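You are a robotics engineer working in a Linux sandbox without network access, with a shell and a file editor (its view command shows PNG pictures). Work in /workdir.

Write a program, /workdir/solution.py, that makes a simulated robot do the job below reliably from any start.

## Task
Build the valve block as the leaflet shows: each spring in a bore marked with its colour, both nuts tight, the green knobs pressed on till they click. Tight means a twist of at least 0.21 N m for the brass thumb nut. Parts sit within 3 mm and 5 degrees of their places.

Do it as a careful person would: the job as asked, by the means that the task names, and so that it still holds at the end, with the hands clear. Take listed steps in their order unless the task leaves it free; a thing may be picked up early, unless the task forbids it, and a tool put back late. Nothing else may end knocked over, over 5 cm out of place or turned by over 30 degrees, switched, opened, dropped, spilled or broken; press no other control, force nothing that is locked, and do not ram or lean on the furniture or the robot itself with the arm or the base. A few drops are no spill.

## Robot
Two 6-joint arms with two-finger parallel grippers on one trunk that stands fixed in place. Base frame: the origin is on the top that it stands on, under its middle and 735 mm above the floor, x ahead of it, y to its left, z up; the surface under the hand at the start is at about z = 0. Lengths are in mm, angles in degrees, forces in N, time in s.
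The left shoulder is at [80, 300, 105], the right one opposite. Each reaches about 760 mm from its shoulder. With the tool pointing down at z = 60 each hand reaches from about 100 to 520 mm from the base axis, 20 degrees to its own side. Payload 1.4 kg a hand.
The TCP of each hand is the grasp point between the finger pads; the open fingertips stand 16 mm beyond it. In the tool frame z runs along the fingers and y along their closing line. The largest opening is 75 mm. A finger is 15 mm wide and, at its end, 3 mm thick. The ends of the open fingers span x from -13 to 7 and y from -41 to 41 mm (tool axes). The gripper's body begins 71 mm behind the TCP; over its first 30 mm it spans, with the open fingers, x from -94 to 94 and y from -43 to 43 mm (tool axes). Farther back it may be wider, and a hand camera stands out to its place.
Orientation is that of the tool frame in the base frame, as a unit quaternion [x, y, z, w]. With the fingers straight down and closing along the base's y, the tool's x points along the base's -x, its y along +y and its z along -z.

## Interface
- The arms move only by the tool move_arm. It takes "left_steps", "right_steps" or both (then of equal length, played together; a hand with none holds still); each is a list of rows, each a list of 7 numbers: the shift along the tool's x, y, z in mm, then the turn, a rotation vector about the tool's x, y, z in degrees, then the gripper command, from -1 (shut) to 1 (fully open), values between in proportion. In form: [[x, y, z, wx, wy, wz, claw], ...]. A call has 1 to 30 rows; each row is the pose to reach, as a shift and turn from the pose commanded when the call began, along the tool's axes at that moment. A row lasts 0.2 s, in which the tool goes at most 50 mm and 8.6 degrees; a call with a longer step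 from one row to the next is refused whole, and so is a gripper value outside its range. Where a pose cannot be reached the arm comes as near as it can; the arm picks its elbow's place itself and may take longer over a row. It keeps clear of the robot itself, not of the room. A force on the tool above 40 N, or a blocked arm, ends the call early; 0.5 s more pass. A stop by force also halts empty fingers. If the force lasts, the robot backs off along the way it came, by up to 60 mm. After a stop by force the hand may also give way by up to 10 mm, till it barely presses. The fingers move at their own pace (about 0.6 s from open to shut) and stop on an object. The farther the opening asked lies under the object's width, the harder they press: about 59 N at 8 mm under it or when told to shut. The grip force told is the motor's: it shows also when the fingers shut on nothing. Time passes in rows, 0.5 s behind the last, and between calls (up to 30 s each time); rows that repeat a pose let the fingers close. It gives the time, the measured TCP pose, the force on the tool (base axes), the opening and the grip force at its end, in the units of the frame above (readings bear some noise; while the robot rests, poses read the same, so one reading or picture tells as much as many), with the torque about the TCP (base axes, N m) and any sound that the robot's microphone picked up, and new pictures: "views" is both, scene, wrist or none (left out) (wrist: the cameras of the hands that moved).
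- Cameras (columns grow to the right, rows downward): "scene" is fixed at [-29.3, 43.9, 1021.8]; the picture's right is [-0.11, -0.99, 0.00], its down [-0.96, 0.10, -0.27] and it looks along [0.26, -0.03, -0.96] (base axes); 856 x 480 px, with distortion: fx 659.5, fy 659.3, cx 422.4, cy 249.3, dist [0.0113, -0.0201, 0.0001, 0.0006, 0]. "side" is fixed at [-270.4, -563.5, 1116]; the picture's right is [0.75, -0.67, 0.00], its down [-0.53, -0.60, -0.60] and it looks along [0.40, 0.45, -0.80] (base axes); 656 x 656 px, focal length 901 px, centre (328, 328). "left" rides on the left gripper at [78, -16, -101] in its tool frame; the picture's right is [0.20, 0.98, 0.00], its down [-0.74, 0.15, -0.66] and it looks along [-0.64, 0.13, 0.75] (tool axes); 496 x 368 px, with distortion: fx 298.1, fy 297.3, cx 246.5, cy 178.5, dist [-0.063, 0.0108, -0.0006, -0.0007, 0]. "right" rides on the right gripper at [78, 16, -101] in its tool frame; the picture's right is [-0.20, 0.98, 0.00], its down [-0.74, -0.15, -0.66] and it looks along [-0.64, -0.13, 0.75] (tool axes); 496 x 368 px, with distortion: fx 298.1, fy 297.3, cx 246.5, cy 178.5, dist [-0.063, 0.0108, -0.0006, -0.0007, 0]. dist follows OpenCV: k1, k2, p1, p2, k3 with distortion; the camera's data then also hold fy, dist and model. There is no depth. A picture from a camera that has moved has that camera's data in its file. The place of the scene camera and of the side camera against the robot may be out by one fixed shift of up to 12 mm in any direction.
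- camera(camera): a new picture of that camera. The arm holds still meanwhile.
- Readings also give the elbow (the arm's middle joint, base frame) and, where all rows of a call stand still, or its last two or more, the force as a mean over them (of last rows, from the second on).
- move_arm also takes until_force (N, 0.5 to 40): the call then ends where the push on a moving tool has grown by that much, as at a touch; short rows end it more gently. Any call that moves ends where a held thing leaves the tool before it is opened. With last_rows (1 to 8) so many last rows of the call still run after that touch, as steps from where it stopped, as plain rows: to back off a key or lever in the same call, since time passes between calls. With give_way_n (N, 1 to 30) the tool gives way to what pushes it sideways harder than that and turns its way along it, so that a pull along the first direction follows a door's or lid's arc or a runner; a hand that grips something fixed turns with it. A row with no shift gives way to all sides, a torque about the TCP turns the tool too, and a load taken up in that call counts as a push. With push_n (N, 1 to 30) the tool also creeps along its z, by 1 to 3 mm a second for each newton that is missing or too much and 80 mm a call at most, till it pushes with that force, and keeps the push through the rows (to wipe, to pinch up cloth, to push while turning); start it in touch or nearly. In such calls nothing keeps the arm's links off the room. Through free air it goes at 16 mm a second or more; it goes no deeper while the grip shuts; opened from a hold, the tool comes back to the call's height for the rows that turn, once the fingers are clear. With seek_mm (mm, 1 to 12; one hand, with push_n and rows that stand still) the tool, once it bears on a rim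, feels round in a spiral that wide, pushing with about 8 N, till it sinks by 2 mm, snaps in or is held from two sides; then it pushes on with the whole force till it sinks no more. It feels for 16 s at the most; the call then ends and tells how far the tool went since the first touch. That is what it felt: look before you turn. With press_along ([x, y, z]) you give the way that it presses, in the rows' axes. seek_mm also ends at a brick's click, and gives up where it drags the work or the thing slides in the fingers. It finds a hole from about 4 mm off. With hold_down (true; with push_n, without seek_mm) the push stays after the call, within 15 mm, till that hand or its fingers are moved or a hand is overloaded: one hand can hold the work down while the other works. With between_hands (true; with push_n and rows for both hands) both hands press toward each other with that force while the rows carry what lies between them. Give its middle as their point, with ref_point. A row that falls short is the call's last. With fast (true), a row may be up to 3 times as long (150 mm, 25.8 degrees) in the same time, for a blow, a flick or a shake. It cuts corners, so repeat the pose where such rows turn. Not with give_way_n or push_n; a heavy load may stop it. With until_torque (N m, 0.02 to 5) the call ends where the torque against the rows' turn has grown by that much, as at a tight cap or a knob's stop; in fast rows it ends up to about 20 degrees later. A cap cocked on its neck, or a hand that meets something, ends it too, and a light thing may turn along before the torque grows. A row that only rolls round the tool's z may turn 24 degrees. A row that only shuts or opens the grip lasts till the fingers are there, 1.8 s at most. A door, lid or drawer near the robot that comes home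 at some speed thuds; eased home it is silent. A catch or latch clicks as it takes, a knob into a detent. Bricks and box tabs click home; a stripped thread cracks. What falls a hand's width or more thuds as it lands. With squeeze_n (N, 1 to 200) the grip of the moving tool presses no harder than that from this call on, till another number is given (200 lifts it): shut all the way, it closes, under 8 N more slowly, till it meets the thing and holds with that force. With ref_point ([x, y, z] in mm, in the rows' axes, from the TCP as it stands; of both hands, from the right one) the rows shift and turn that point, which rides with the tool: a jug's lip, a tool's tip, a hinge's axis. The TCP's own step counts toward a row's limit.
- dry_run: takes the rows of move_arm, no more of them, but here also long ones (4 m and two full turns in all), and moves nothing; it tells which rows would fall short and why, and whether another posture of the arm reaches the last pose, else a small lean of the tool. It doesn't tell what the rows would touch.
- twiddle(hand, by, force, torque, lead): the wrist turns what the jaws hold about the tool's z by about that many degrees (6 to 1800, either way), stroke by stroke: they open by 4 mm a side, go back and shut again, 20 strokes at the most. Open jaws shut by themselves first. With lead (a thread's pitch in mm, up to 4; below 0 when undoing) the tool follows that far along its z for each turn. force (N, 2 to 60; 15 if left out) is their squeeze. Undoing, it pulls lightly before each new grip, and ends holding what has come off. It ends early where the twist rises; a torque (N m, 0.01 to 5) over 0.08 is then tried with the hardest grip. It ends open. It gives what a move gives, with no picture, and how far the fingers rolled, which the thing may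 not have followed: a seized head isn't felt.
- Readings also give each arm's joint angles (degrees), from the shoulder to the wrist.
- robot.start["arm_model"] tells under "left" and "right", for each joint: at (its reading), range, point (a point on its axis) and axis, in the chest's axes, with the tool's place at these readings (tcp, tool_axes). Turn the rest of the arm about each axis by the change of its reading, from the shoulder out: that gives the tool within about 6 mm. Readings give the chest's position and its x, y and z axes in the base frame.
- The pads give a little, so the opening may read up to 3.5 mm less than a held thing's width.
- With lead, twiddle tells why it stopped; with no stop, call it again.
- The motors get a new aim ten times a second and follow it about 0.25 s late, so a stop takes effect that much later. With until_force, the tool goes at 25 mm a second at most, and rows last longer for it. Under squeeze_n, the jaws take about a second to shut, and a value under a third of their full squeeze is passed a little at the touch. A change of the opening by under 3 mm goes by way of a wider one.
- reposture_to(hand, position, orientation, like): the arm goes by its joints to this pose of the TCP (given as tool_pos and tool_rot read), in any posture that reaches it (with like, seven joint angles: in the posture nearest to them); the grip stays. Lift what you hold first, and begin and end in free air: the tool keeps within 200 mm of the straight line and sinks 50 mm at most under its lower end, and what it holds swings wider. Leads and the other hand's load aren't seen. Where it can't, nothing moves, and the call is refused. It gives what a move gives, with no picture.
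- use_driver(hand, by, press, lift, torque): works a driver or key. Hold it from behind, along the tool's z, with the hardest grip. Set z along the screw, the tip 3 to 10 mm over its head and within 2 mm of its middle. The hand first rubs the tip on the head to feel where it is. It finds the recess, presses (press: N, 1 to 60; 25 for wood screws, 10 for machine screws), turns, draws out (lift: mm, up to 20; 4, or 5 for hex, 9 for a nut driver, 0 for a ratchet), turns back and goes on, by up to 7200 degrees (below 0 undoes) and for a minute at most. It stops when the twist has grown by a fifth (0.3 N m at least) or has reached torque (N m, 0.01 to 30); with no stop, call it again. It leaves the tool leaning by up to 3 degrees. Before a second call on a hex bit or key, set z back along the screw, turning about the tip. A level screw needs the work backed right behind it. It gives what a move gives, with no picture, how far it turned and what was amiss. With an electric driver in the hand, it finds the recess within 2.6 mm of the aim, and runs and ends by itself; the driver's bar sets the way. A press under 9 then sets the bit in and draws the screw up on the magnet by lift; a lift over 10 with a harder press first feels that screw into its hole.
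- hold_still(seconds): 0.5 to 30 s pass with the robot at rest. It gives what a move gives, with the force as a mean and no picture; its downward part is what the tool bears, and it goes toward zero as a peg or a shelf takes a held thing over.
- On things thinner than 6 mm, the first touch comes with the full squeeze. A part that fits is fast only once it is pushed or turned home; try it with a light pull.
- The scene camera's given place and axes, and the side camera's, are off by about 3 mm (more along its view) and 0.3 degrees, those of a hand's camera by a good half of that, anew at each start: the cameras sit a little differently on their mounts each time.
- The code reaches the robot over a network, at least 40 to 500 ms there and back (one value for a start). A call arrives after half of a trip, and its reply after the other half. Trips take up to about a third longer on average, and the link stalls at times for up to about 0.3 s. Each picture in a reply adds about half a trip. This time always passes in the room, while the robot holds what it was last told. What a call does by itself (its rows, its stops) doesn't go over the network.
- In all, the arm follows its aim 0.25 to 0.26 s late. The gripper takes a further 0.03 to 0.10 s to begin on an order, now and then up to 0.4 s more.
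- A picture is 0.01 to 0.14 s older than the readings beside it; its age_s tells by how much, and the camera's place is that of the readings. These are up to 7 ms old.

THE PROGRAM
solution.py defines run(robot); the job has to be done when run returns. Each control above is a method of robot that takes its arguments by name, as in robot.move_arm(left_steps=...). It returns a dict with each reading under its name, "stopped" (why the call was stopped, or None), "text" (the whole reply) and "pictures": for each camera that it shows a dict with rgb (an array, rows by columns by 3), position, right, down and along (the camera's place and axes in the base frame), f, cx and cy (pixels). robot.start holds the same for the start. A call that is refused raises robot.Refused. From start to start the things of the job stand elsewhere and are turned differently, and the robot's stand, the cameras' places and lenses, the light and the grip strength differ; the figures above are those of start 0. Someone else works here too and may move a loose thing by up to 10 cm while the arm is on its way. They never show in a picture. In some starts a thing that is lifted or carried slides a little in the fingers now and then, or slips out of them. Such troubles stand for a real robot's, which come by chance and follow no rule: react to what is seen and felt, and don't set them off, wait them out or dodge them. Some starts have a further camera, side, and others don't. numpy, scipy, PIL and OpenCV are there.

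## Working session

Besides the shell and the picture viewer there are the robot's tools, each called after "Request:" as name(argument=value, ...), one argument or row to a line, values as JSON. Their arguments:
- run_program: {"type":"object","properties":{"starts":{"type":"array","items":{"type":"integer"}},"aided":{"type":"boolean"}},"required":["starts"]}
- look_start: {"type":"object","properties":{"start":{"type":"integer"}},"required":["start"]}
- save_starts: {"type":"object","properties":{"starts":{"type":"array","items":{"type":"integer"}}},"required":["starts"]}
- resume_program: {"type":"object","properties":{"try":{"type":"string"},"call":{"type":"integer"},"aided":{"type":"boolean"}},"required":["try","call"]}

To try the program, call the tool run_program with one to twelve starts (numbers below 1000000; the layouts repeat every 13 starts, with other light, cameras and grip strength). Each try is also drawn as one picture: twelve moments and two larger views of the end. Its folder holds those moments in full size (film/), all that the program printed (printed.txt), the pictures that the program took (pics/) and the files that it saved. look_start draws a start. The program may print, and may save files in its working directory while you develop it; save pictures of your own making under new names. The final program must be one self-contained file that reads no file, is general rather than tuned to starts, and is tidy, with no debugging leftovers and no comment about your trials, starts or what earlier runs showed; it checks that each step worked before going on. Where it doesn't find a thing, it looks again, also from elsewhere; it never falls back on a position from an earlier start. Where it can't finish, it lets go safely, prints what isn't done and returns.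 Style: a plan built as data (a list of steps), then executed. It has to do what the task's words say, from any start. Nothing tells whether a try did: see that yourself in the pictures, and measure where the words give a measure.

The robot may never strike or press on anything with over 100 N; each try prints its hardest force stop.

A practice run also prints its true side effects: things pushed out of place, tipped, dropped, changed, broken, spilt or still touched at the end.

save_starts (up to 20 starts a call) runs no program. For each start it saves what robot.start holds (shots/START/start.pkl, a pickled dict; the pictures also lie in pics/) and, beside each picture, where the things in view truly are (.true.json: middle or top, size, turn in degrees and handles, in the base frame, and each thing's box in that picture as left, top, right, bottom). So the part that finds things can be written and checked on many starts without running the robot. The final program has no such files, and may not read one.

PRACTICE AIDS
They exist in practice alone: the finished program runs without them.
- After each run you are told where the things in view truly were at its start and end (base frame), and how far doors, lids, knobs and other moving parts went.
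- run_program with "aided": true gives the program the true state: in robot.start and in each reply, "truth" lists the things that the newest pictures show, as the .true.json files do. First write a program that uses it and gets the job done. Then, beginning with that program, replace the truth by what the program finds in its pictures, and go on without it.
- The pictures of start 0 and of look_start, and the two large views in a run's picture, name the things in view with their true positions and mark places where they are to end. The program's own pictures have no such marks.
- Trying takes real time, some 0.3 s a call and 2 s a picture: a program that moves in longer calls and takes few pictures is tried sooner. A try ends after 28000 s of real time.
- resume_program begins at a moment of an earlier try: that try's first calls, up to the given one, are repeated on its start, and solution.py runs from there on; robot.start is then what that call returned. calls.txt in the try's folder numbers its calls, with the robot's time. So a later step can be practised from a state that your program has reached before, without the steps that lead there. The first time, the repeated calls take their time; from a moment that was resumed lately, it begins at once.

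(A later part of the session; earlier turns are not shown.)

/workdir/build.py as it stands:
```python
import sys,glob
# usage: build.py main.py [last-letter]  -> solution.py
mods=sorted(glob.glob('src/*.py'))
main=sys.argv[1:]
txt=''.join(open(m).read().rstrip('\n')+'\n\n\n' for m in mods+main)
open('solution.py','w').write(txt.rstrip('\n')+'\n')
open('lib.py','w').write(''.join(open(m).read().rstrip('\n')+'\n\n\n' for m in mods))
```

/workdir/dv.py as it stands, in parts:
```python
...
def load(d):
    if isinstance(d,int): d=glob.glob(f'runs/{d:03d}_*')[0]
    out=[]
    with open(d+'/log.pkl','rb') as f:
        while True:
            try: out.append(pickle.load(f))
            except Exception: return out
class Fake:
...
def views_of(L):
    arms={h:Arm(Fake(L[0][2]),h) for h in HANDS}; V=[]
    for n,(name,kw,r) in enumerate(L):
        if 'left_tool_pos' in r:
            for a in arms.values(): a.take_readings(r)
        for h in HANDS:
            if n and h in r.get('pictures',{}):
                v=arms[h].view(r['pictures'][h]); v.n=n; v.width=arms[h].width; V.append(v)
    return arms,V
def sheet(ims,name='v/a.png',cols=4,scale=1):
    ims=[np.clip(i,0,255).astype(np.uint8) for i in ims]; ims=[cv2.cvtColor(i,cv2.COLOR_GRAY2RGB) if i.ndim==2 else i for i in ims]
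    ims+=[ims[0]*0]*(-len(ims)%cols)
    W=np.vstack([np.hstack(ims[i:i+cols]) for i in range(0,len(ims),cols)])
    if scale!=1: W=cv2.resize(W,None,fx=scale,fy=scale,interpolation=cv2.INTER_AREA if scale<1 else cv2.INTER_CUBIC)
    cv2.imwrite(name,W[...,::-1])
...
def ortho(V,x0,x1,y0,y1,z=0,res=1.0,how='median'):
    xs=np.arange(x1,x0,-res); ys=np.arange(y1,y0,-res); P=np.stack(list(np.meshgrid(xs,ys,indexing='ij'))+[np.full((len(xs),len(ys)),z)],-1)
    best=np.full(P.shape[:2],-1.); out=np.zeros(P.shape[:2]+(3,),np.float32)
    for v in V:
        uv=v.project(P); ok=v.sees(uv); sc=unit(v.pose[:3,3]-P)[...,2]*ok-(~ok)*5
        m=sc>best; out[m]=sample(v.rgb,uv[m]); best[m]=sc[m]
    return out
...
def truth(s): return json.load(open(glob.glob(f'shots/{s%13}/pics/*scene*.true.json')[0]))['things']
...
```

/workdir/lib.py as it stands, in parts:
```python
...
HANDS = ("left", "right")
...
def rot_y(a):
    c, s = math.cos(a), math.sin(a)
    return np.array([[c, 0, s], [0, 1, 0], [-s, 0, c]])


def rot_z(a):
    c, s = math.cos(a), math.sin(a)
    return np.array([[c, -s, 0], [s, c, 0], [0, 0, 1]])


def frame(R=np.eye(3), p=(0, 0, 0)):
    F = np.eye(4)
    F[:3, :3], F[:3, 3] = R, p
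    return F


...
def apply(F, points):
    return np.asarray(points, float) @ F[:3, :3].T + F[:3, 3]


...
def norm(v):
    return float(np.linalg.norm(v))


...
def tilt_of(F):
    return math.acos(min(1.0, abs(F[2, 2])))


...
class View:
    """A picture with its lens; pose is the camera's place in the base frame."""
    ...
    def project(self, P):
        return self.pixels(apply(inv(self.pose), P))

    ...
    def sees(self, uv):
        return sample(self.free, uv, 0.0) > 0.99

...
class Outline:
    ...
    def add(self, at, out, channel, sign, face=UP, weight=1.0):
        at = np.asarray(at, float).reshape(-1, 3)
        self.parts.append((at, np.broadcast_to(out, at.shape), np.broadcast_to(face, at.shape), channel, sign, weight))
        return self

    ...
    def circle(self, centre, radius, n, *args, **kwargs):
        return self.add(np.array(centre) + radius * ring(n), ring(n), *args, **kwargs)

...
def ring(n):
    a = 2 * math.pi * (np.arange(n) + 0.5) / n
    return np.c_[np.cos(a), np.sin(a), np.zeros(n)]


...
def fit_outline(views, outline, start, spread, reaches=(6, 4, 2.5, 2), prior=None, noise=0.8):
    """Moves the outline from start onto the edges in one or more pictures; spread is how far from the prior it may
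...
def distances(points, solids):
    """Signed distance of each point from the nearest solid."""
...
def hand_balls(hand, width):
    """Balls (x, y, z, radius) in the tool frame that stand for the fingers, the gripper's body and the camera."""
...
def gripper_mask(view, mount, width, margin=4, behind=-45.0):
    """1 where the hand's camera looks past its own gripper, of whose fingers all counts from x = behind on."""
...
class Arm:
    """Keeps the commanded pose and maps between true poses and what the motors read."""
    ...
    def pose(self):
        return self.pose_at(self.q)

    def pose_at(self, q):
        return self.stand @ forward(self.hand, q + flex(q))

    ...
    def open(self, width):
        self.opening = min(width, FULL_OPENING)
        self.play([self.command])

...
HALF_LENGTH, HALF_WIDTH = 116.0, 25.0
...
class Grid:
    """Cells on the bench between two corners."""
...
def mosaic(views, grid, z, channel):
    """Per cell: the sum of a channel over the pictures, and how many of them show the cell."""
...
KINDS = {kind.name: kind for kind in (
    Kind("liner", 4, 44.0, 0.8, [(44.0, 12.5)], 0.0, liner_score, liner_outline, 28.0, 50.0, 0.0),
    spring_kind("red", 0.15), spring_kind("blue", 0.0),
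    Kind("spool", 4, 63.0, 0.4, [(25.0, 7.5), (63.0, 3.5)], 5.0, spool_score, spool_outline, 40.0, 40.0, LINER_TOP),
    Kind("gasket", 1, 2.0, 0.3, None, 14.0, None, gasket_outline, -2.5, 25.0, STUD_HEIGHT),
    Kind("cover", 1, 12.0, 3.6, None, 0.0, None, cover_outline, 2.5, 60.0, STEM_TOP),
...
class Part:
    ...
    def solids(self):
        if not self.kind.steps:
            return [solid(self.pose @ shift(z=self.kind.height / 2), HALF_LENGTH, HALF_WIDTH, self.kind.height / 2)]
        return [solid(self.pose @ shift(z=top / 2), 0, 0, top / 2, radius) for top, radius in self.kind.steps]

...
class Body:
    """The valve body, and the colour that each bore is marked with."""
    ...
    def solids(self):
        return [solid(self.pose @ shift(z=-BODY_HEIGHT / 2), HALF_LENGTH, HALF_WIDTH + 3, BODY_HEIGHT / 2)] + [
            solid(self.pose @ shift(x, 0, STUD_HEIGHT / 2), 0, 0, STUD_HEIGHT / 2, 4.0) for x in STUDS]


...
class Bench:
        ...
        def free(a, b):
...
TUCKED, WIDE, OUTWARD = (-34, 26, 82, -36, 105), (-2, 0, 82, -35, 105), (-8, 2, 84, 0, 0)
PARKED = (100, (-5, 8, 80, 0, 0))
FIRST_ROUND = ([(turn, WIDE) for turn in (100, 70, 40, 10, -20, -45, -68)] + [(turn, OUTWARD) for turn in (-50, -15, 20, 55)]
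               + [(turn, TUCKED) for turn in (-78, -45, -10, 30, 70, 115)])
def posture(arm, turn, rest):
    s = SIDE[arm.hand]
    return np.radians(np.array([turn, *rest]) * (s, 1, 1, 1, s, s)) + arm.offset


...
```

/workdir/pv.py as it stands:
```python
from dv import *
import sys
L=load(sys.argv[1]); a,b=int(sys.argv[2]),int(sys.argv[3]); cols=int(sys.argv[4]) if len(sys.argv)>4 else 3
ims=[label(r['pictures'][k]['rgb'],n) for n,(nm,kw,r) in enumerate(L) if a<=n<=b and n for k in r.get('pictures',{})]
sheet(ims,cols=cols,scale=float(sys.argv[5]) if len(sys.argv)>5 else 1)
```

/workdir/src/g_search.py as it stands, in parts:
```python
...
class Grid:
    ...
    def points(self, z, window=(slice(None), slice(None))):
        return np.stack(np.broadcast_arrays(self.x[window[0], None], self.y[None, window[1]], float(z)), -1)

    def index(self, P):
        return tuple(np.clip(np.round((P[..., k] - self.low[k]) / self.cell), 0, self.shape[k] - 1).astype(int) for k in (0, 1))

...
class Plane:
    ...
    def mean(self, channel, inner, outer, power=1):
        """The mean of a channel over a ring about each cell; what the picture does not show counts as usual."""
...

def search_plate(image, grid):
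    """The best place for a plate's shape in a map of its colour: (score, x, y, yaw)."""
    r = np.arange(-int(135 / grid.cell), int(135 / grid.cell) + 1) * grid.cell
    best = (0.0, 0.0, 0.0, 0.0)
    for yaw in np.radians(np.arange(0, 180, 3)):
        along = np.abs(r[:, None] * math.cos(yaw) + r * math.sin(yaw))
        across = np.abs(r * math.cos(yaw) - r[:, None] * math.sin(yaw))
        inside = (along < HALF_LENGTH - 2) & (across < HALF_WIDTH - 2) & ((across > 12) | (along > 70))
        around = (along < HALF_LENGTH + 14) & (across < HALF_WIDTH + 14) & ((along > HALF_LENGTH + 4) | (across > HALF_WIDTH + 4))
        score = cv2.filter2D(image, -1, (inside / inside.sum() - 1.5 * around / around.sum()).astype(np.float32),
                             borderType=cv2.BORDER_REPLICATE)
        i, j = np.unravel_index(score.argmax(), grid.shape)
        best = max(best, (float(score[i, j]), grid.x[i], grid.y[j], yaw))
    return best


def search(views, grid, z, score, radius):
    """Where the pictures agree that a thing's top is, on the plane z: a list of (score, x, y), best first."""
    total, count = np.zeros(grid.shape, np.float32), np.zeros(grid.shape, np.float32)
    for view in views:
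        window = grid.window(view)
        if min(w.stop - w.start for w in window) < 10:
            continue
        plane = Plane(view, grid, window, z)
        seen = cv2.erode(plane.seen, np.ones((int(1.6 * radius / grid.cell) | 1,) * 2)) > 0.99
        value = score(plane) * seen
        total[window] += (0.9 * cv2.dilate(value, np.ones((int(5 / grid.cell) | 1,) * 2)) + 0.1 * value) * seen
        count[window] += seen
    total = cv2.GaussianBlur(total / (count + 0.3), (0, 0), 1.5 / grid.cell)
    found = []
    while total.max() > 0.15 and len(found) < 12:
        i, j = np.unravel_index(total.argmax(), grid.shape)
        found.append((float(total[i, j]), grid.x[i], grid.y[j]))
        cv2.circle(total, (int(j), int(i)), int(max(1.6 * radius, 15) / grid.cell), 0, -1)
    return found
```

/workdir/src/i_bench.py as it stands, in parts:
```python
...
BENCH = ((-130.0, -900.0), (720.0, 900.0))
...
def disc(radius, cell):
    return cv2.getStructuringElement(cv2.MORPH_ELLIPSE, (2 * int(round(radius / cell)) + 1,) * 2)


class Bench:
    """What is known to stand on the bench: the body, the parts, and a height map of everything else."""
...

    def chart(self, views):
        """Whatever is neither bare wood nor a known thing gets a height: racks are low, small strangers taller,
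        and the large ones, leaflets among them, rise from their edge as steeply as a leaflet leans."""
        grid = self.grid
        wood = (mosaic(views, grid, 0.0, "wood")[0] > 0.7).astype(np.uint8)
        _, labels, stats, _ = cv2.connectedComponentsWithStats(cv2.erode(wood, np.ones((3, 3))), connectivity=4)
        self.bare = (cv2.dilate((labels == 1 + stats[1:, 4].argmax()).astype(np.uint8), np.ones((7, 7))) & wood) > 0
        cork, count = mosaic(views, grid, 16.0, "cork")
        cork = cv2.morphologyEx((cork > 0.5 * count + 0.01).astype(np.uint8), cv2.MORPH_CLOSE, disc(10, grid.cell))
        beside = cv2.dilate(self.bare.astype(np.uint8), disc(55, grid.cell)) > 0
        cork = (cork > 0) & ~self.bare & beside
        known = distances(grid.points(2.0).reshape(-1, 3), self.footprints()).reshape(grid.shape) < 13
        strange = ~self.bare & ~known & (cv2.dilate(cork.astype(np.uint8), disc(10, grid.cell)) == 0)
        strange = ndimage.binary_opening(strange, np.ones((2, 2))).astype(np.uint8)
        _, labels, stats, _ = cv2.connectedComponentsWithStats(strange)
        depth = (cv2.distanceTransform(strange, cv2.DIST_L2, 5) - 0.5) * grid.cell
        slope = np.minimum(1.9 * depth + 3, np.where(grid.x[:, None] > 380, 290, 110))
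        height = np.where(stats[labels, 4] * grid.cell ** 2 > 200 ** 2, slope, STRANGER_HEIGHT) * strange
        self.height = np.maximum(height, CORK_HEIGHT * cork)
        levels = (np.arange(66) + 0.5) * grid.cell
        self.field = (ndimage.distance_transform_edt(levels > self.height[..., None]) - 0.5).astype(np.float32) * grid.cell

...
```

Request:
resume_program(
  try="017_start2",
  call=234,
)

```text
start 2: the program ran to its end; ended at 761 s after 31 calls; force stops 0; side effects: none; picture: runs/020_start2/film.png
truly, at the start (base frame, mm): valve liner middle [194.0, 35.0, 22.0], turned 84.0 degrees; valve spring middle [248.0, -204.0, 29.0], turned -91.0 degrees; valve spool middle [301.0, -165.0, 37.0], turned -91.0 degrees; valve liner middle [209.0, 164.0, 22.0], turned 97.0 degrees; valve spring middle [249.0, -164.0, 29.0], turned -91.0 degrees; valve spool middle [300.0, -205.0, 37.0], turned -91.0 degrees; valve liner middle [322.0, 37.0, 22.0], turned -25.0 degrees; valve spring middle [248.0, -244.0, 29.0], turned -91.0 degrees; valve spool middle [300.0, -245.0, 37.0], turned -91.0 degrees; valve liner middle [420.0, 58.0, 22.0], turned 78.0 degrees; valve spring middle [247.0, -284.0, 29.0], turned -91.0 degrees; valve spool middle [299.0, -285.0, 37.0], turned -91.0 degrees; fibre gasket middle [315.0, 262.0, 15.0], turned -85.0 degrees; valve cover middle [418.0, -101.0, 6.0], turned -77.0 degrees; spool knob middle [329.0, -44.0, 8.0], turned -169.0 degrees; spool knob middle [496.0, -324.0, 8.0], turned 12.0 degrees
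truly, at the end (base frame, mm): valve spool middle [260.0, -57.0, 58.0], turned -121.0 degrees; valve spool middle [259.0, -19.0, 58.0], turned -121.0 degrees; valve spool middle [260.0, 19.0, 58.0], turned 69.0 degrees; valve spool middle [260.0, 57.0, 58.0], turned 79.0 degrees; fibre gasket middle [260.0, 0.0, 51.0], turned -90.0 degrees; valve cover middle [260.0, 0.0, 58.0], turned -90.0 degrees; spool knob middle [259.0, -19.0, 88.0], turned -79.0 degrees; spool knob middle [496.0, -324.0, 8.0], turned 12.0 degrees; spool knob middle [260.0, -57.0, 88.0], turned -162.0 degrees; spool knob middle [168.0, -191.0, 8.0], turned -53.0 degrees; brass thumb nut middle [155.0, -64.0, 8.0], turned -10.0 degrees; brass thumb nut middle [406.0, -306.0, 8.0], turned 166.0 degrees; valve body middle [260.0, 0.0, 41.0], turned -90.0 degrees; spool board middle [274.0, -225.0, 13.0], turned -91.0 degrees; eight millimetre drill middle [190.0, 748.0, 53.0], turned -90.0 degrees; cover rest middle [357.0, 265.0, 7.0], turned -85.0 degrees
knob -57.0 [0.97 0.95 0.96 0.97]
   right [ 386. -256.    0.] pitch 0 yaw [10.    0.06]
  sight knob 0.85 44 [-0.26  0.42 -0.38] [ 0.   -0.02 -0.  ]
  down miss [-0.89  0.3  -1.24] [-0.09  0.26  0.15]
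  width 20.9 46.7 [-0.89  0.3  -1.34]
  grip 0.93 26 [0.13 0.09 0.29] [ 0.   -0.01 -0.  ] w 20.9
  grip 0.93 26 [-0.04  0.05  0.11] [ 0.   -0.01 -0.  ] w 20.9
  body 1.0 92 [-0.01  0.51  0.18] [-0.    0.05  0.1 ]
  grip 0.97 28 [0.01 0.04 0.04] [ 0.   -0.01 -0.  ] w 20.9
  body 0.99 95 [-0.61  0.63  0.26] [-0.    0.06  0.19]
  over miss [-0.38  0.03  0.26] -0.025964554468061146
  peck 0 [ 0.36  0.34 37.04] [-0.1, 0.5, 0.3]
push 2 [ 0.23 -0.18 34.73] [-0.3, -0.8, 0.3] [] []
push 4 [ 0.28 -0.74 30.63] [0.2, -0.3, 1.3] [] []
push 6 [ 0.2  -0.22 28.63] [2.0, 2.0, 5.2] ['heard: snap'] ['heard']
  grip 1.0 29 [ 0.08  0.22 -0.13] [ 0.   -0.18 -0.  ] w 20.9
eased [-0.11  0.15 29.16]
lies 0.8653846153846154 [-57.01  -0.09  29.58]
knob -19.0 [0.75 0.75 0.76]
   right [332. -46.   0.] pitch 0 yaw [ 40.   130.06]
  sight knob 0.75 39 [-2.48  0.3  -0.24] [ 0.01 -0.01 -0.  ]
  down miss [-0.88 -0.13 -2.03] [0.02 0.12 0.11]
  width 20.9 46.8 [-1.18 -0.42 -1.83]
  grip 0.89 25 [0.07 0.   0.2 ] [ 0.   -0.01 -0.  ] w 20.9
  grip 0.38 11 [-0.21  0.12  0.08] [ 0.   -0.01 -0.  ] w 20.9
  body 0.0 0 [0. 0. 0.] [0. 0. 0.]
  grip 0.39 11 [0.04 0.04 0.05] [ 0.   -0.01 -0.  ] w 20.9
  body 0.0 0 [0. 0. 0.] [0. 0. 0.]
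  over miss [-0.42 -0.36  1.34] 0.2065911626436068
  peck 0 [ 0.35 -0.13 34.33] [1.9, 3.7, 1.4]
push 2 [ 0.61  1.09 31.43] [0.8, 1.3, 0.2] [] []
push 4 [ 0.67  0.4  29.34] [1.0, 2.3, 4.6] ['heard: snap'] ['heard']
  grip 0.52 15 [-0.11  0.23  0.89] [ 0.   -0.02 -0.  ] w 20.9
eased [ 0.6   0.74 28.65]
lies 0.7115384615384616 [-19.07   0.38  29.29]
```

```bash
cd /workdir && cut -c1-200 runs/020_start2/printed.txt | head -70; python3 pv.py runs/020_start2 1 99 4 0.8
```

```text
knob -57.0 [0.97 0.95 0.96 0.97]
   right [ 386. -256.    0.] pitch 0 yaw [10.    0.06]
  sight knob 0.85 44 [-0.26  0.42 -0.38] [ 0.   -0.02 -0.  ]
  down miss [-0.89  0.3  -1.24] [-0.09  0.26  0.15]
  width 20.9 46.7 [-0.89  0.3  -1.34]
  grip 0.93 26 [0.13 0.09 0.29] [ 0.   -0.01 -0.  ] w 20.9
  grip 0.93 26 [-0.04  0.05  0.11] [ 0.   -0.01 -0.  ] w 20.9
  body 1.0 92 [-0.01  0.51  0.18] [-0.    0.05  0.1 ]
  grip 0.97 28 [0.01 0.04 0.04] [ 0.   -0.01 -0.  ] w 20.9
  body 0.99 95 [-0.61  0.63  0.26] [-0.    0.06  0.19]
  over miss [-0.38  0.03  0.26] -0.025964554468061146
  peck 0 [ 0.36  0.34 37.04] [-0.1, 0.5, 0.3]
push 2 [ 0.23 -0.18 34.73] [-0.3, -0.8, 0.3] [] []
push 4 [ 0.28 -0.74 30.63] [0.2, -0.3, 1.3] [] []
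push 6 [ 0.2  -0.22 28.63] [2.0, 2.0, 5.2] ['heard: snap'] ['heard']
  grip 1.0 29 [ 0.08  0.22 -0.13] [ 0.   -0.18 -0.  ] w 20.9
eased [-0.11  0.15 29.16]
lies 0.8653846153846154 [-57.01  -0.09  29.58]
knob -19.0 [0.75 0.75 0.76]
   right [332. -46.   0.] pitch 0 yaw [ 40.   130.06]
  sight knob 0.75 39 [-2.48  0.3  -0.24] [ 0.01 -0.01 -0.  ]
  down miss [-0.88 -0.13 -2.03] [0.02 0.12 0.11]
  width 20.9 46.8 [-1.18 -0.42 -1.83]
  grip 0.89 25 [0.07 0.   0.2 ] [ 0.   -0.01 -0.  ] w 20.9
  grip 0.38 11 [-0.21  0.12  0.08] [ 0.   -0.01 -0.  ] w 20.9
  body 0.0 0 [0. 0. 0.] [0. 0. 0.]
  grip 0.39 11 [0.04 0.04 0.05] [ 0.   -0.01 -0.  ] w 20.9
  body 0.0 0 [0. 0. 0.] [0. 0. 0.]
  over miss [-0.42 -0.36  1.34] 0.2065911626436068
  peck 0 [ 0.35 -0.13 34.33] [1.9, 3.7, 1.4]
push 2 [ 0.61  1.09 31.43] [0.8, 1.3, 0.2] [] []
push 4 [ 0.67  0.4  29.34] [1.0, 2.3, 4.6] ['heard: snap'] ['heard']
  grip 0.52 15 [-0.11  0.23  0.89] [ 0.   -0.02 -0.  ] w 20.9
eased [ 0.6   0.74 28.65]
lies 0.7115384615384616 [-19.07   0.38  29.29]
```

View /workdir/v/a.png

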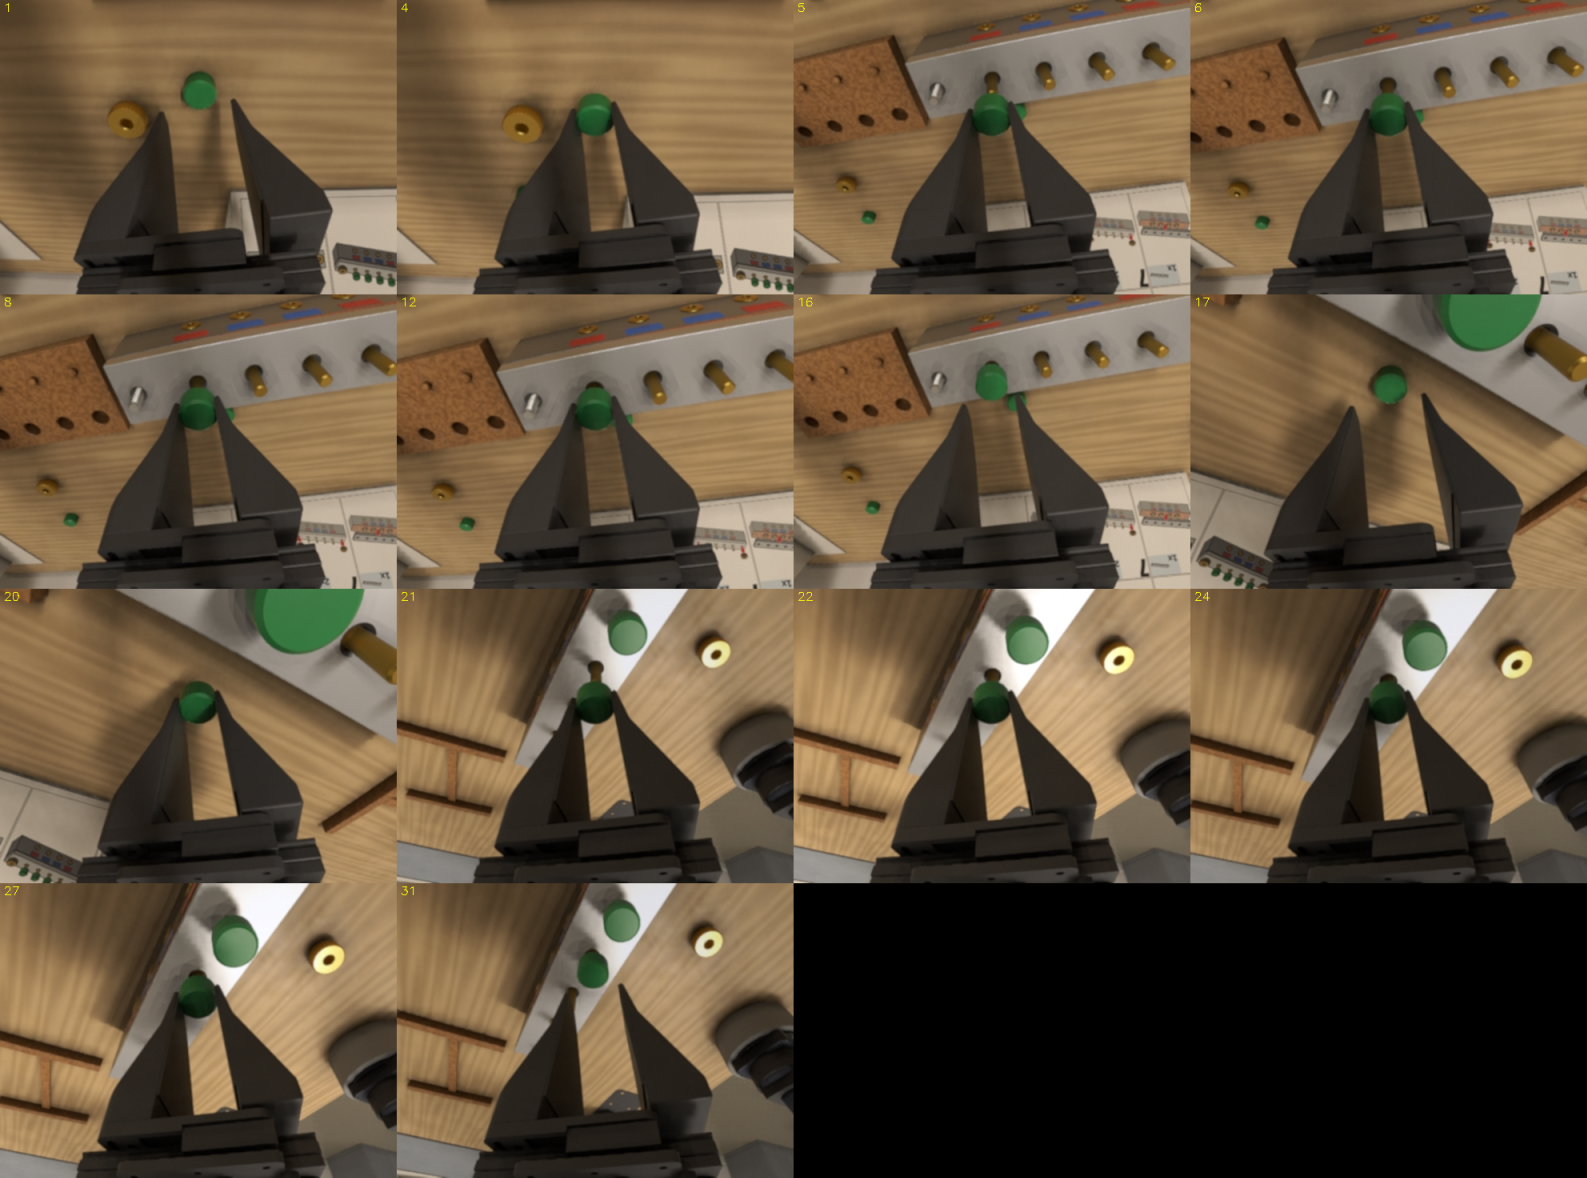

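```bash
cd /workdir
python3 - <<'EOF'
from dv import *
L=load('runs/020_start2')
for n,kw,r in L:
    if 'heard' in r: print(repr(r['heard']))
print(L[0][2].keys()); print(L[0][2]['pictures']['right'].keys())
import json
names=set()
for f in glob.glob('shots/*/pics/*.true.json'):
    for t in json.load(open(f))['things']: names.add(t['name'])
print(names)
EOF
```

```text
'snap'
'snap'
dict_keys(['stopped', 'text', 'time', 'left_tool_pos', 'left_tool_rot', 'left_ft_force', 'left_torque', 'left_width', 'left_grasp_force', 'left_joint angles', 'left_elbow', 'right_tool_pos', 'right_tool_rot', 'right_ft_force', 'right_torque', 'right_width', 'right_grasp_force', 'right_joint angles', 'right_elbow', "right joints allow a turn about the tool's z of", 'chest position', 'chest axes', 'pictures', 'arm_model'])
dict_keys(['position', 'right', 'down', 'along', 'f', 'cx', 'cy', 'fy', 'dist', 'model', 'age_s', 'rgb'])
{'spool knob', 'valve liner', 'valve spring', 'valve cover', 'valve spool', 'fibre gasket'}
```

```bash
cd /workdir && cat > t4.py <<'EOF'
from dv import *
def loadsv(f):
    s,V,P,C=pickle.load(open(f,'rb'))
    for v in V: v.rgb=v.rgb.astype(np.float32); v.free=v.free.astype(np.float32)
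    return s,V,P,C
if __name__=='__main__':
    s,V,P,C=loadsv('sv/009_start11.pkl'); print(len(V))
    G=Grid((-200,-900),(720,900),2.); t,n=mosaic(V,G,0,'wood')
    im=ortho(V,-200,720,-900,900,0,1.3)
    N=cv2.resize(np.clip(n*40,0,255)[::-1,::-1],im.shape[1::-1]); W=cv2.resize(np.clip(t*80,0,255)[::-1,::-1],im.shape[1::-1])
    sheet([im,np.dstack([N,W,W])],cols=1)
EOF
python3 t4.py
```

```text
34
```

View /workdir/v/a.png

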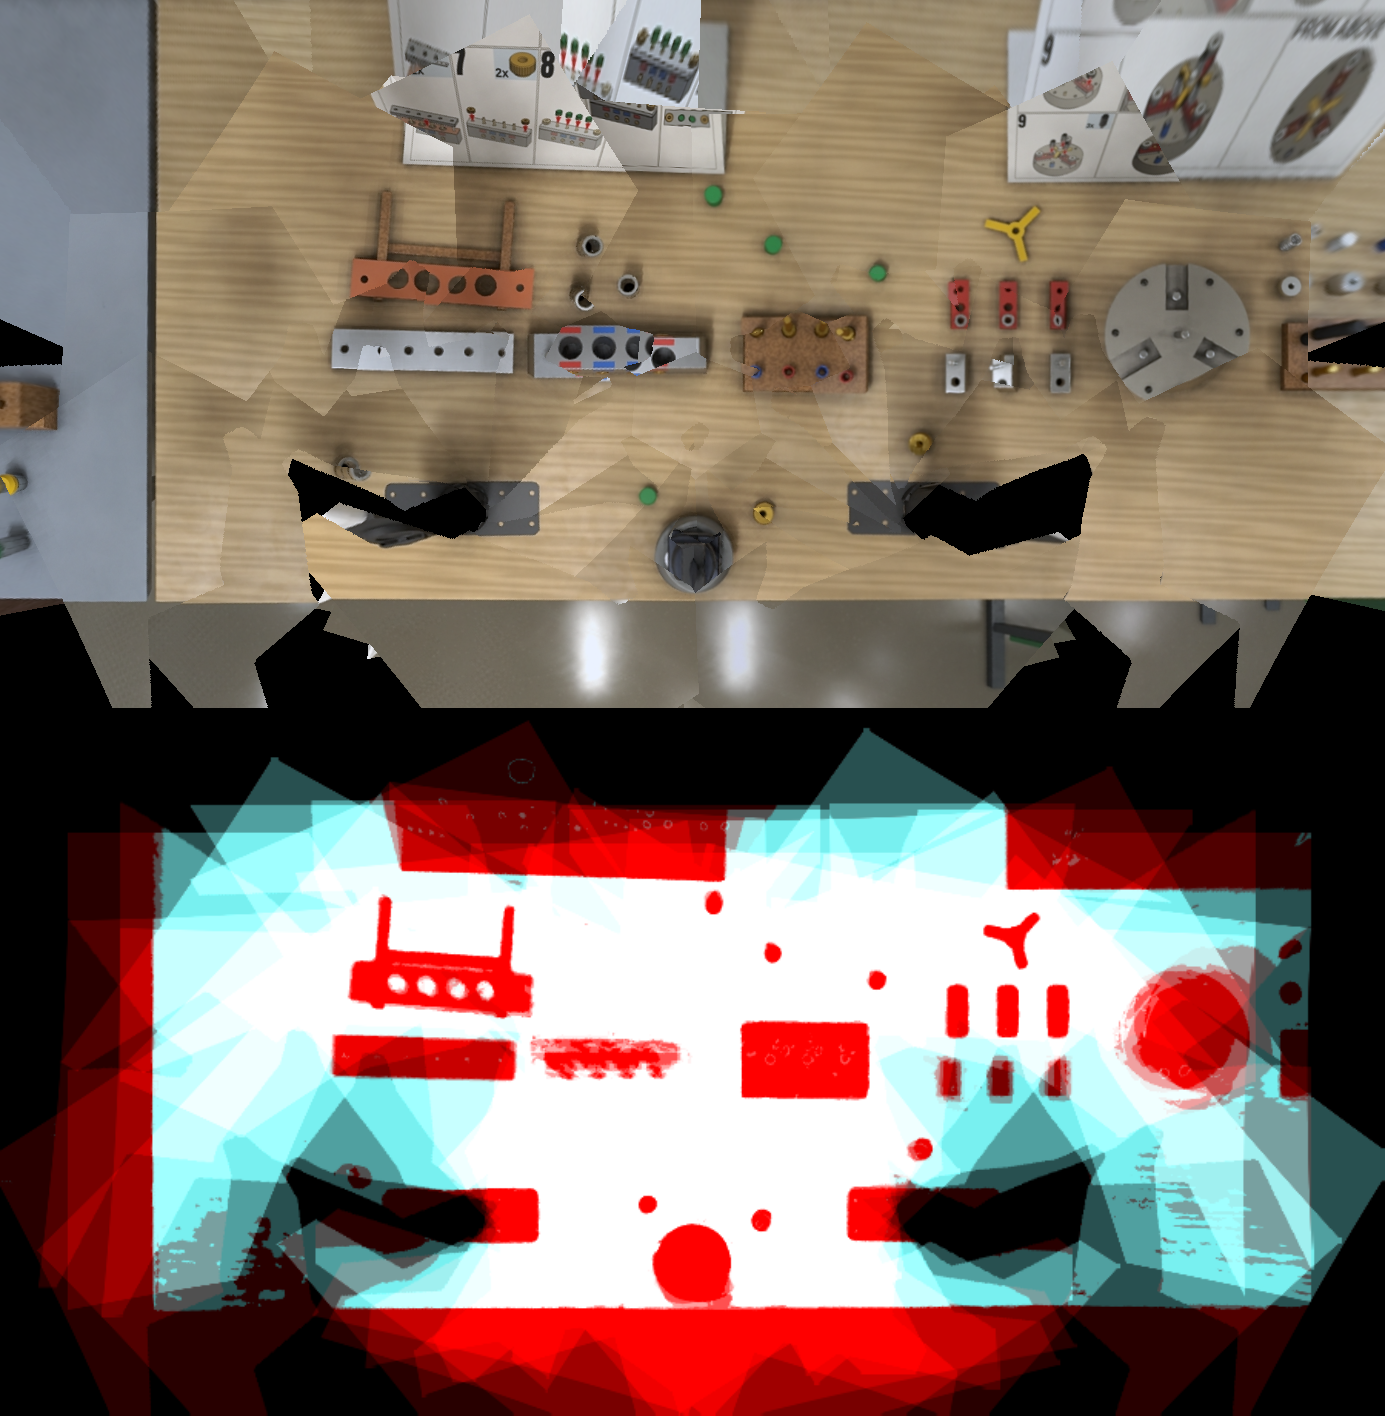

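```bash
cd /workdir && cat > t5.py <<'EOF'
from dv import *
L=load('runs/014_start2'); arms={h:Arm(Fake(L[0][2]),h) for h in HANDS}; pic={h:L[0][2]['pictures'][h] for h in HANDS}
G=Grid((-130,-900),(720,900),4.)
def cover(stops):
    V=[]
    for h,a in arms.items():
        for st in stops:
            q=posture(a,*st); v=View(pic[h],a.pose_at(q)@a.mount); v.free=gripper_mask(v,a.mount,2.); V.append(v)
    return mosaic(V,G,20,'wood')[1]
BACK=(-34,26,82,36,-105)
A=cover(FIRST_ROUND); B=cover(FIRST_ROUND+[(t,BACK) for t in (85,45,5)])
for st in [(0,TUCKED),(0,BACK),(0,WIDE),(0,OUTWARD),PARKED]:
    a=arms['left']; q=posture(a,*st); F=a.pose_at(q); P=apply(F,hand_balls('left',2)[:,:3]); print(st,F[:3,3],(F@a.mount)[:3,3],(F@a.mount)[:3,2],P[:,2].min())
sheet([cv2.resize(np.clip(x*40,0,255)[::-1,::-1],None,fx=2,fy=2) for x in (A,B)],cols=1)
EOF
python3 t5.py
```

```text
(0, (-34, 26, 82, -36, 105)) [227.98 168.57 242.09] [230.58 170.31 368.99] [-0.03  0.04 -1.  ] 224.8249561430913
(0, (-34, 26, 82, 36, -105)) [227.98 431.43 242.09] [197.31 436.9  365.15] [ 0.23 -0.09 -0.97] 224.8249561430913
(0, (-2, 0, 82, -35, 105)) [357.45 170.5  253.15] [373.52 170.13 379.07] [-0.14  0.05 -0.99] 236.0269272023972
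(0, (-8, 2, 84, 0, 0)) [287.64 300.   206.11] [192.67 282.87 288.59] [ 0.78  0.13 -0.61] 189.2311970880351
(100, (-5, 8, 80, 0, 0)) [ 19.97 527.04 169.77] [ 52.03 443.85 260.12] [-0.26  0.69 -0.68] 153.18075950256554
```

View /workdir/v/a.png

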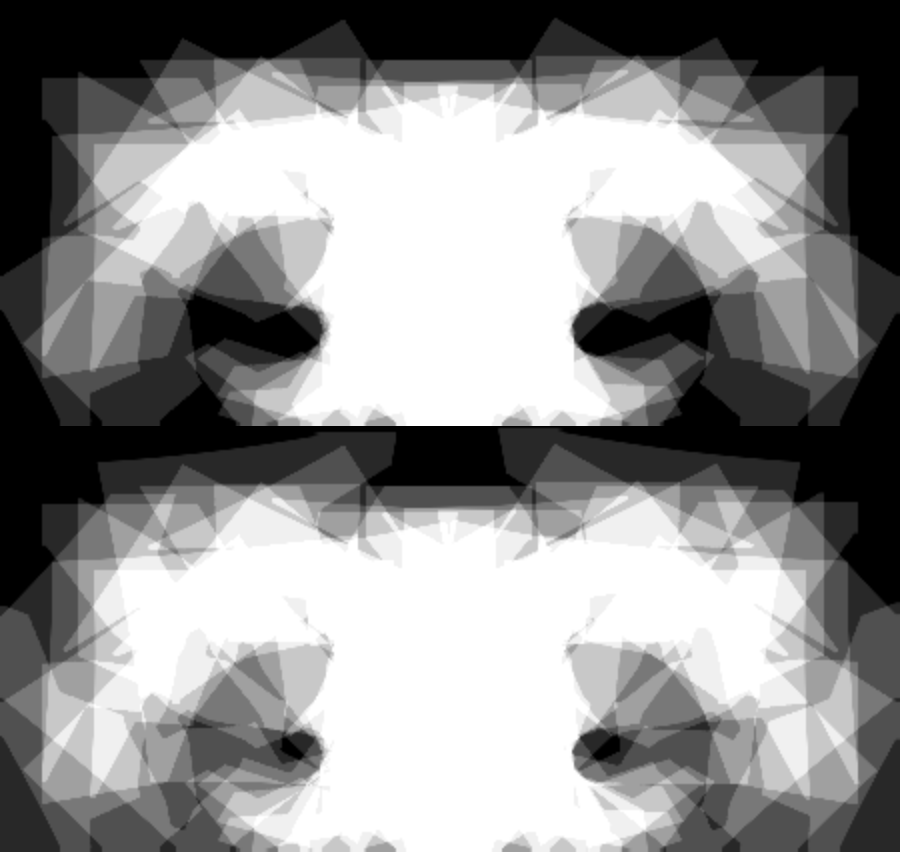

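```bash
cd /workdir && python3 - <<'EOF'
t=open('src/g_search.py').read()
old=t[t.index('def search_plate'):t.index('def search(views')]
new='''def search_plate(image, grid):
    """The best places for a plate's shape in a map of its colour: a list of (score, x, y, yaw)."""
    r = np.arange(-int(135 / grid.cell), int(135 / grid.cell) + 1) * grid.cell
    best, yaws = np.zeros(grid.shape, np.float32), np.zeros(grid.shape)
    for yaw in np.radians(np.arange(0, 180, 3)):
        along = np.abs(r[:, None] * math.cos(yaw) + r * math.sin(yaw))
        across = np.abs(r * math.cos(yaw) - r[:, None] * math.sin(yaw))
        inside = (along < HALF_LENGTH - 2) & (across < HALF_WIDTH - 2) & ((across > 12) | (along > 70))
        around = (along < HALF_LENGTH + 14) & (across < HALF_WIDTH + 14) & ((along > HALF_LENGTH + 4) | (across > HALF_WIDTH + 4))
        score = cv2.filter2D(image, -1, (inside / inside.sum() - 1.5 * around / around.sum()).astype(np.float32),
                             borderType=cv2.BORDER_REPLICATE)
        yaws[score > best] = yaw
        best = np.maximum(best, score)
    return [(score, x, y, yaws[grid.index(np.array([x, y]))]) for score, x, y in peaks(best, grid, 70.0, 0.12)[:3]]


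def peaks(image, grid, apart, lowest):
    """The highest places of a map, so far apart: a list of (height, x, y)."""
    found, image = [], image.copy()
    while image.max() > lowest and len(found) < 20:
        i, j = np.unravel_index(image.argmax(), grid.shape)
        found.append((float(image[i, j]), grid.x[i], grid.y[j]))
        cv2.circle(image, (int(j), int(i)), int(apart / grid.cell), 0, -1)
    return found


'''
t=t.replace(old,new)
old=t[t.index('    total = cv2.GaussianBlur(total / (count + 0.3)'):]
t=t.replace(old,'''    return peaks(cv2.GaussianBlur(total / (count + 0.3), (0, 0), 1.5 / grid.cell), grid, max(1.6 * radius, 15), 0.15)
''')
open('src/g_search.py','w').write(t)

t=open('src/i_bench.py').read()
t=t.replace('''    def chart(self, views):
        """Whatever is neither bare wood nor a known thing gets a height: racks are low, small strangers taller,
        and the large ones, leaflets among them, rise from their edge as steeply as a leaflet leans."""
        grid = self.grid
        wood = (mosaic(views, grid, 0.0, "wood")[0] > 0.7).astype(np.uint8)
        _, labels, stats, _ = cv2.connectedComponentsWithStats(cv2.erode(wood, np.ones((3, 3))), connectivity=4)
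        self.bare = (cv2.dilate((labels == 1 + stats[1:, 4].argmax()).astype(np.uint8), np.ones((7, 7))) & wood) > 0
''','''    def map_wood(self, views):
        wood = (mosaic(views, self.grid, 0.0, "wood")[0] > 0.7).astype(np.uint8)
        _, labels, stats, _ = cv2.connectedComponentsWithStats(cv2.erode(wood, np.ones((3, 3))), connectivity=4)
        self.bare = (cv2.dilate((labels == 1 + stats[1:, 4].argmax()).astype(np.uint8), np.ones((7, 7))) & wood) > 0

    def wood_round(self, x, y, radius):
        """The share of bare wood on a circle."""
        return float(self.bare[self.grid.index((x, y, 0) + radius * ring(32))].mean())

    def chart(self, views):
        """Whatever is neither bare wood nor a known thing gets a height: racks are low, small strangers taller,
        and the large ones, leaflets among them, rise from their edge as steeply as a leaflet leans."""
        grid = self.grid
''')
open('src/i_bench.py','w').write(t)
EOF
python3 build.py; cat > t6.py <<'EOF'
from t4 import *
import sys,time
LEANS=[(z,0) for z in (0,15)]+[(232/2*math.sin(a)+lift,s*a) for a,lift in ((.07,0),(.15,0),(.25,0),(.38,0),(.12,8)) for s in (1,-1)]
def find_plate(b,V,kind,tint,body):
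    G=Grid(*BENCH,4.); t,n=mosaic(V,G,16,tint); im=t/(n+1e-3)
    P=G.points(25); im[distances(P.reshape(-1,3),body.solids()).reshape(G.shape)<5]=0
    near=cv2.dilate(b.bare.astype(np.uint8),disc(45,5.))[b.grid.index(P)]; im*=near
    out=[]
    for s,x,y,yaw in search_plate(im,G):
        W=sorted([v for v in V if v.sees(v.project(np.array([x,y,10.])))],key=lambda v:norm(v.pose[:3,3]-(x,y,0)))[:6]
        if not W: continue
        fits=[fit_outline(W,kind.outline,frame(rot_z(yaw)@rot_y(a),(x,y,z)),(15,15,10,.15,.15,.1),(10,7,4,2.5,2)) for z,a in LEANS]
        f=max(fits,key=lambda f:f.count); out.append((f.share,f.count,s,f.pose,sum(g.count>.9*f.count for g in fits)))
    return out
for f in sorted(glob.glob('sv/*.pkl'))[int(sys.argv[1])::2]:
    s,V,P,C=loadsv(f); b=Bench({}); b.map_wood(V); body=Body(P,C); t0=time.time()
    for name,tint in (('gasket','orange'),('cover','steel')):
        T=[t for t in truth(s) if name in t['name']][0]; k=KINDS[name]; R=find_plate(b,V,k,tint,body); R.sort(key=lambda r:-r[0])
        r=R[0]; print(f[3:-4],name,'share %.2f n %d score %.2f conv %d'%(r[0],r[1],r[2],r[4]),apply(r[3],(0,0,k.height/2))-T['centre'],'tilt %.1f'%np.degrees(tilt_of(r[3])),'z',T['centre'][2],'others',[round(q[0],2) for q in R[1:]],'%.0fs'%(time.time()-t0),flush=True)
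EOF
(OMP_NUM_THREADS=1 python3 t6.py 0 > o0.txt 2>&1 &  OMP_NUM_THREADS=1 python3 t6.py 1 > o1.txt 2>&1; wait); cat o0.txt o1.txt
```

```text
007_start0 gasket share 0.66 n 660 score 0.77 conv 11 [-1.26 -0.47 -1.82] tilt 0.3 z 15.0 others [0.28, 0.2] 3s
007_start0 cover share 0.91 n 615 score 0.85 conv 8 [-0.36 -0.57 -2.19] tilt 2.9 z 21.0 others [0.52, 0.19] 5s
008_start10 gasket share 0.74 n 739 score 0.89 conv 11 [ 2.29 -2.86 -2.91] tilt 0.5 z 15.0 others [0.44, 0.34] 3s
008_start10 cover share 0.89 n 185 score 0.97 conv 10 [ 2.31 -1.58 -0.34] tilt 3.2 z 6.0 others [0.34, 0.27] 5s
008_start12 gasket share 0.83 n 683 score 0.89 conv 11 [ 4.23 -4.55 -1.81] tilt 0.7 z 15.0 others [0.47, 0.38] 2s
008_start12 cover share 0.74 n 637 score 0.96 conv 8 [ 0.3  -5.3  -1.75] tilt 1.8 z 6.0 others [0.3, 0.0] 4s
008_start3 gasket share 0.71 n 676 score 0.58 conv 12 [-2.14  2.02 -0.65] tilt 0.4 z 15.0 others [0.37, 0.28] 3s
008_start3 cover share 0.65 n 569 score 0.87 conv 8 [-2.75  1.26 -3.38] tilt 1.0 z 22.0 others [0.35, 0.19] 4s
008_start5 gasket share 0.93 n 547 score 0.72 conv 11 [-8.15 -0.48 -2.34] tilt 0.9 z 15.0 others [0.44, 0.4] 2s
008_start5 cover share 0.86 n 650 score 0.98 conv 9 [-7.56 -5.48 -1.97] tilt 0.3 z 6.0 others [0.33, 0.12] 3s
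008_start7 gasket share 0.83 n 824 score 0.80 conv 10 [-2.68  0.69  0.94] tilt 0.7 z 15.0 others [0.44, 0.38] 4s
008_start7 cover share 0.62 n 378 score 0.95 conv 8 [-2.78 -0.23  1.46] tilt 2.8 z 14.0 others [0.38, 0.06] 6s
008_start9 gasket share 0.83 n 851 score 0.74 conv 10 [-2.39  0.15 -0.25] tilt 0.1 z 15.0 others [0.43, 0.36] 4s
008_start9 cover share 0.85 n 464 score 0.86 conv 6 [-3.3  -0.66 -0.99] tilt 11.6 z 20.0 others [0.19, 0.15] 6s
009_start10 gasket share 0.85 n 882 score 0.79 conv 11 [-0.21 -0.65 -1.31] tilt 0.1 z 15.0 others [0.44, 0.41] 3s
009_start10 cover share 0.92 n 158 score 0.97 conv 6 [-1.34 -1.01 -0.27] tilt 1.0 z 6.0 others [0.28, 0.0] 5s
009_start4 gasket share 0.82 n 734 score 0.34 conv 10 [-0.74  0.79 -1.59] tilt 10.2 z 30.0 others [0.48, 0.3] 3s
009_start4 cover share 0.65 n 513 score 0.90 conv 8 [-0.68  0.58 -2.74] tilt 10.7 z 17.0 others [0.23, 0.14] 6s
009_start8 gasket share 0.90 n 939 score 0.92 conv 10 [-0.48 -0.42 -0.51] tilt 0.2 z 15.0 others [0.48, 0.41] 3s
009_start8 cover share 0.18 n 88 score 0.75 conv 8 [-19.42 609.9  -20.92] tilt 11.0 z 15.0 others [0.14, 0.12] 5s
011_start3 gasket share 0.58 n 592 score 0.57 conv 10 [-1.79  1.17  0.15] tilt 0.5 z 15.0 others [0.4, 0.31] 3s
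011_start3 cover share 0.60 n 484 score 0.80 conv 8 [-2.    1.34  0.48] tilt 1.2 z 22.0 others [0.25, 0.22] 6s
008_start1 gasket share 0.77 n 734 score 0.78 conv 11 [-0.57 -1.3  -0.44] tilt 4.7 z 21.0 others [0.38, 0.37] 3s
008_start1 cover share 0.81 n 650 score 0.95 conv 9 [-0.07 -2.52 -2.04] tilt 5.4 z 15.0 others [0.38, 0.15] 5s
008_start11 gasket share 0.81 n 750 score 0.90 conv 11 [-0.57 -1.25 -3.03] tilt 1.2 z 15.0 others [0.41, 0.34] 3s
008_start11 cover share 0.84 n 493 score 0.97 conv 7 [-1.43 -1.36 -2.93] tilt 0.2 z 6.0 others [0.19, 0.08] 5s
008_start2 gasket share 0.65 n 452 score 0.87 conv 10 [ 0.32 -4.91 -4.17] tilt 1.4 z 15.0 others [0.34, 0.32] 2s
008_start2 cover share 0.68 n 545 score 0.96 conv 8 [-2.32 -2.6  -0.66] tilt 1.3 z 6.0 others [0.25, 0.07] 4s
008_start4 gasket share 0.65 n 632 score 0.40 conv 11 [-1.96  2.14 -0.12] tilt 9.9 z 30.0 others [0.41, 0.31] 3s
008_start4 cover share 0.65 n 376 score 0.90 conv 9 [-1.59  0.97 -1.73] tilt 11.7 z 17.0 others [0.2, 0.09] 5s
008_start6 gasket share 0.66 n 627 score 0.64 conv 12 [-0.69  0.47 -0.76] tilt 5.0 z 21.0 others [0.34, 0.3] 3s
008_start6 cover share 0.88 n 697 score 0.92 conv 9 [-0.04 -0.79 -0.06] tilt 4.9 z 14.0 others [0.24, 0.11] 5s
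008_start8 gasket share 0.96 n 956 score 0.93 conv 10 [-1.01  0.07 -0.13] tilt 0.3 z 15.0 others [0.48, 0.44] 4s
008_start8 cover share 0.38 n 85 score 0.73 conv 4 [  70.92 -121.65   -8.84] tilt 24.9 z 15.0 others [0.26, 0.09] 6s
009_start0 gasket share 0.68 n 673 score 0.74 conv 11 [-0.65 -0.46 -2.04] tilt 0.7 z 15.0 others [0.25, 0.18] 4s
009_start0 cover share 0.83 n 681 score 0.84 conv 5 [ 0.09  0.79 -0.77] tilt 2.9 z 21.0 others [0.19, 0.17] 7s
009_start11 gasket share 0.78 n 841 score 0.84 conv 10 [-0.36 -0.91 -2.26] tilt 0.3 z 15.0 others [0.37, 0.32] 3s
009_start11 cover share 0.69 n 523 score 0.96 conv 5 [-1.01  0.29 -1.58] tilt 8.6 z 6.0 others [0.38, 0.09] 5s
009_start5 gasket share 0.82 n 578 score 0.53 conv 10 [-5.77 -0.85 -1.92] tilt 0.5 z 15.0 others [0.39, 0.08] 3s
009_start5 cover share 0.71 n 503 score 0.98 conv 8 [-6.04 -4.87 -2.33] tilt 0.1 z 6.0 others [0.27, 0.11] 6s
011_start2 gasket share 0.58 n 513 score 0.77 conv 10 [-1.08 -1.87 -0.46] tilt 0.4 z 15.0 others [0.32, 0.28] 3s
011_start2 cover share 0.67 n 560 score 0.95 conv 4 [-1.78 -1.3  -0.82] tilt 2.1 z 6.0 others [0.19, 0.06] 5s
013_start15 gasket share 0.57 n 460 score 0.82 conv 10 [ 0.25 -4.19 -7.79] tilt 1.5 z 15.0 others [0.25, 0.24] 3s
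013_start15 cover share 0.68 n 578 score 0.95 conv 4 [-1.47 -2.13 -0.52] tilt 1.0 z 6.0 others [0.44, 0.12] 5s
```

```bash
cd /workdir && cat > t7.py <<'EOF'
from t4 import *
ims=[]
for f in ('sv/008_start8.pkl','sv/009_start8.pkl'):
    s,V,P,C=loadsv(f); G=Grid((200,-250),(620,350),1.); t,n=mosaic(V,G,16,'steel'); im=t/(n+1e-3)
    o=ortho(V,200,620,-250,350,16,1.); ims+=[o,(im*255)[::-1,::-1]]
print([t for t in truth(8) if 'cover' in t['name']])
W=sorted([v for v in V if v.sees(v.project(np.array([450,25,10.])))],key=lambda v:norm(v.pose[:3,3]-(450,25,0)))[:2]
ims+=[cv2.resize(v.rgb,(600,420)) for v in W]
sheet(ims,cols=2)
EOF
python3 t7.py
```

```text
[{'name': 'valve cover', 'centre': [450.0, 25.0, 15.0], 'size': [232.0, 50.0, 12.0], 'yaw': -94.0, 'tilt': 22, 'foot_top_z': [0.0, 30.0], 'box': [402, 224, 478, 274]}]
```

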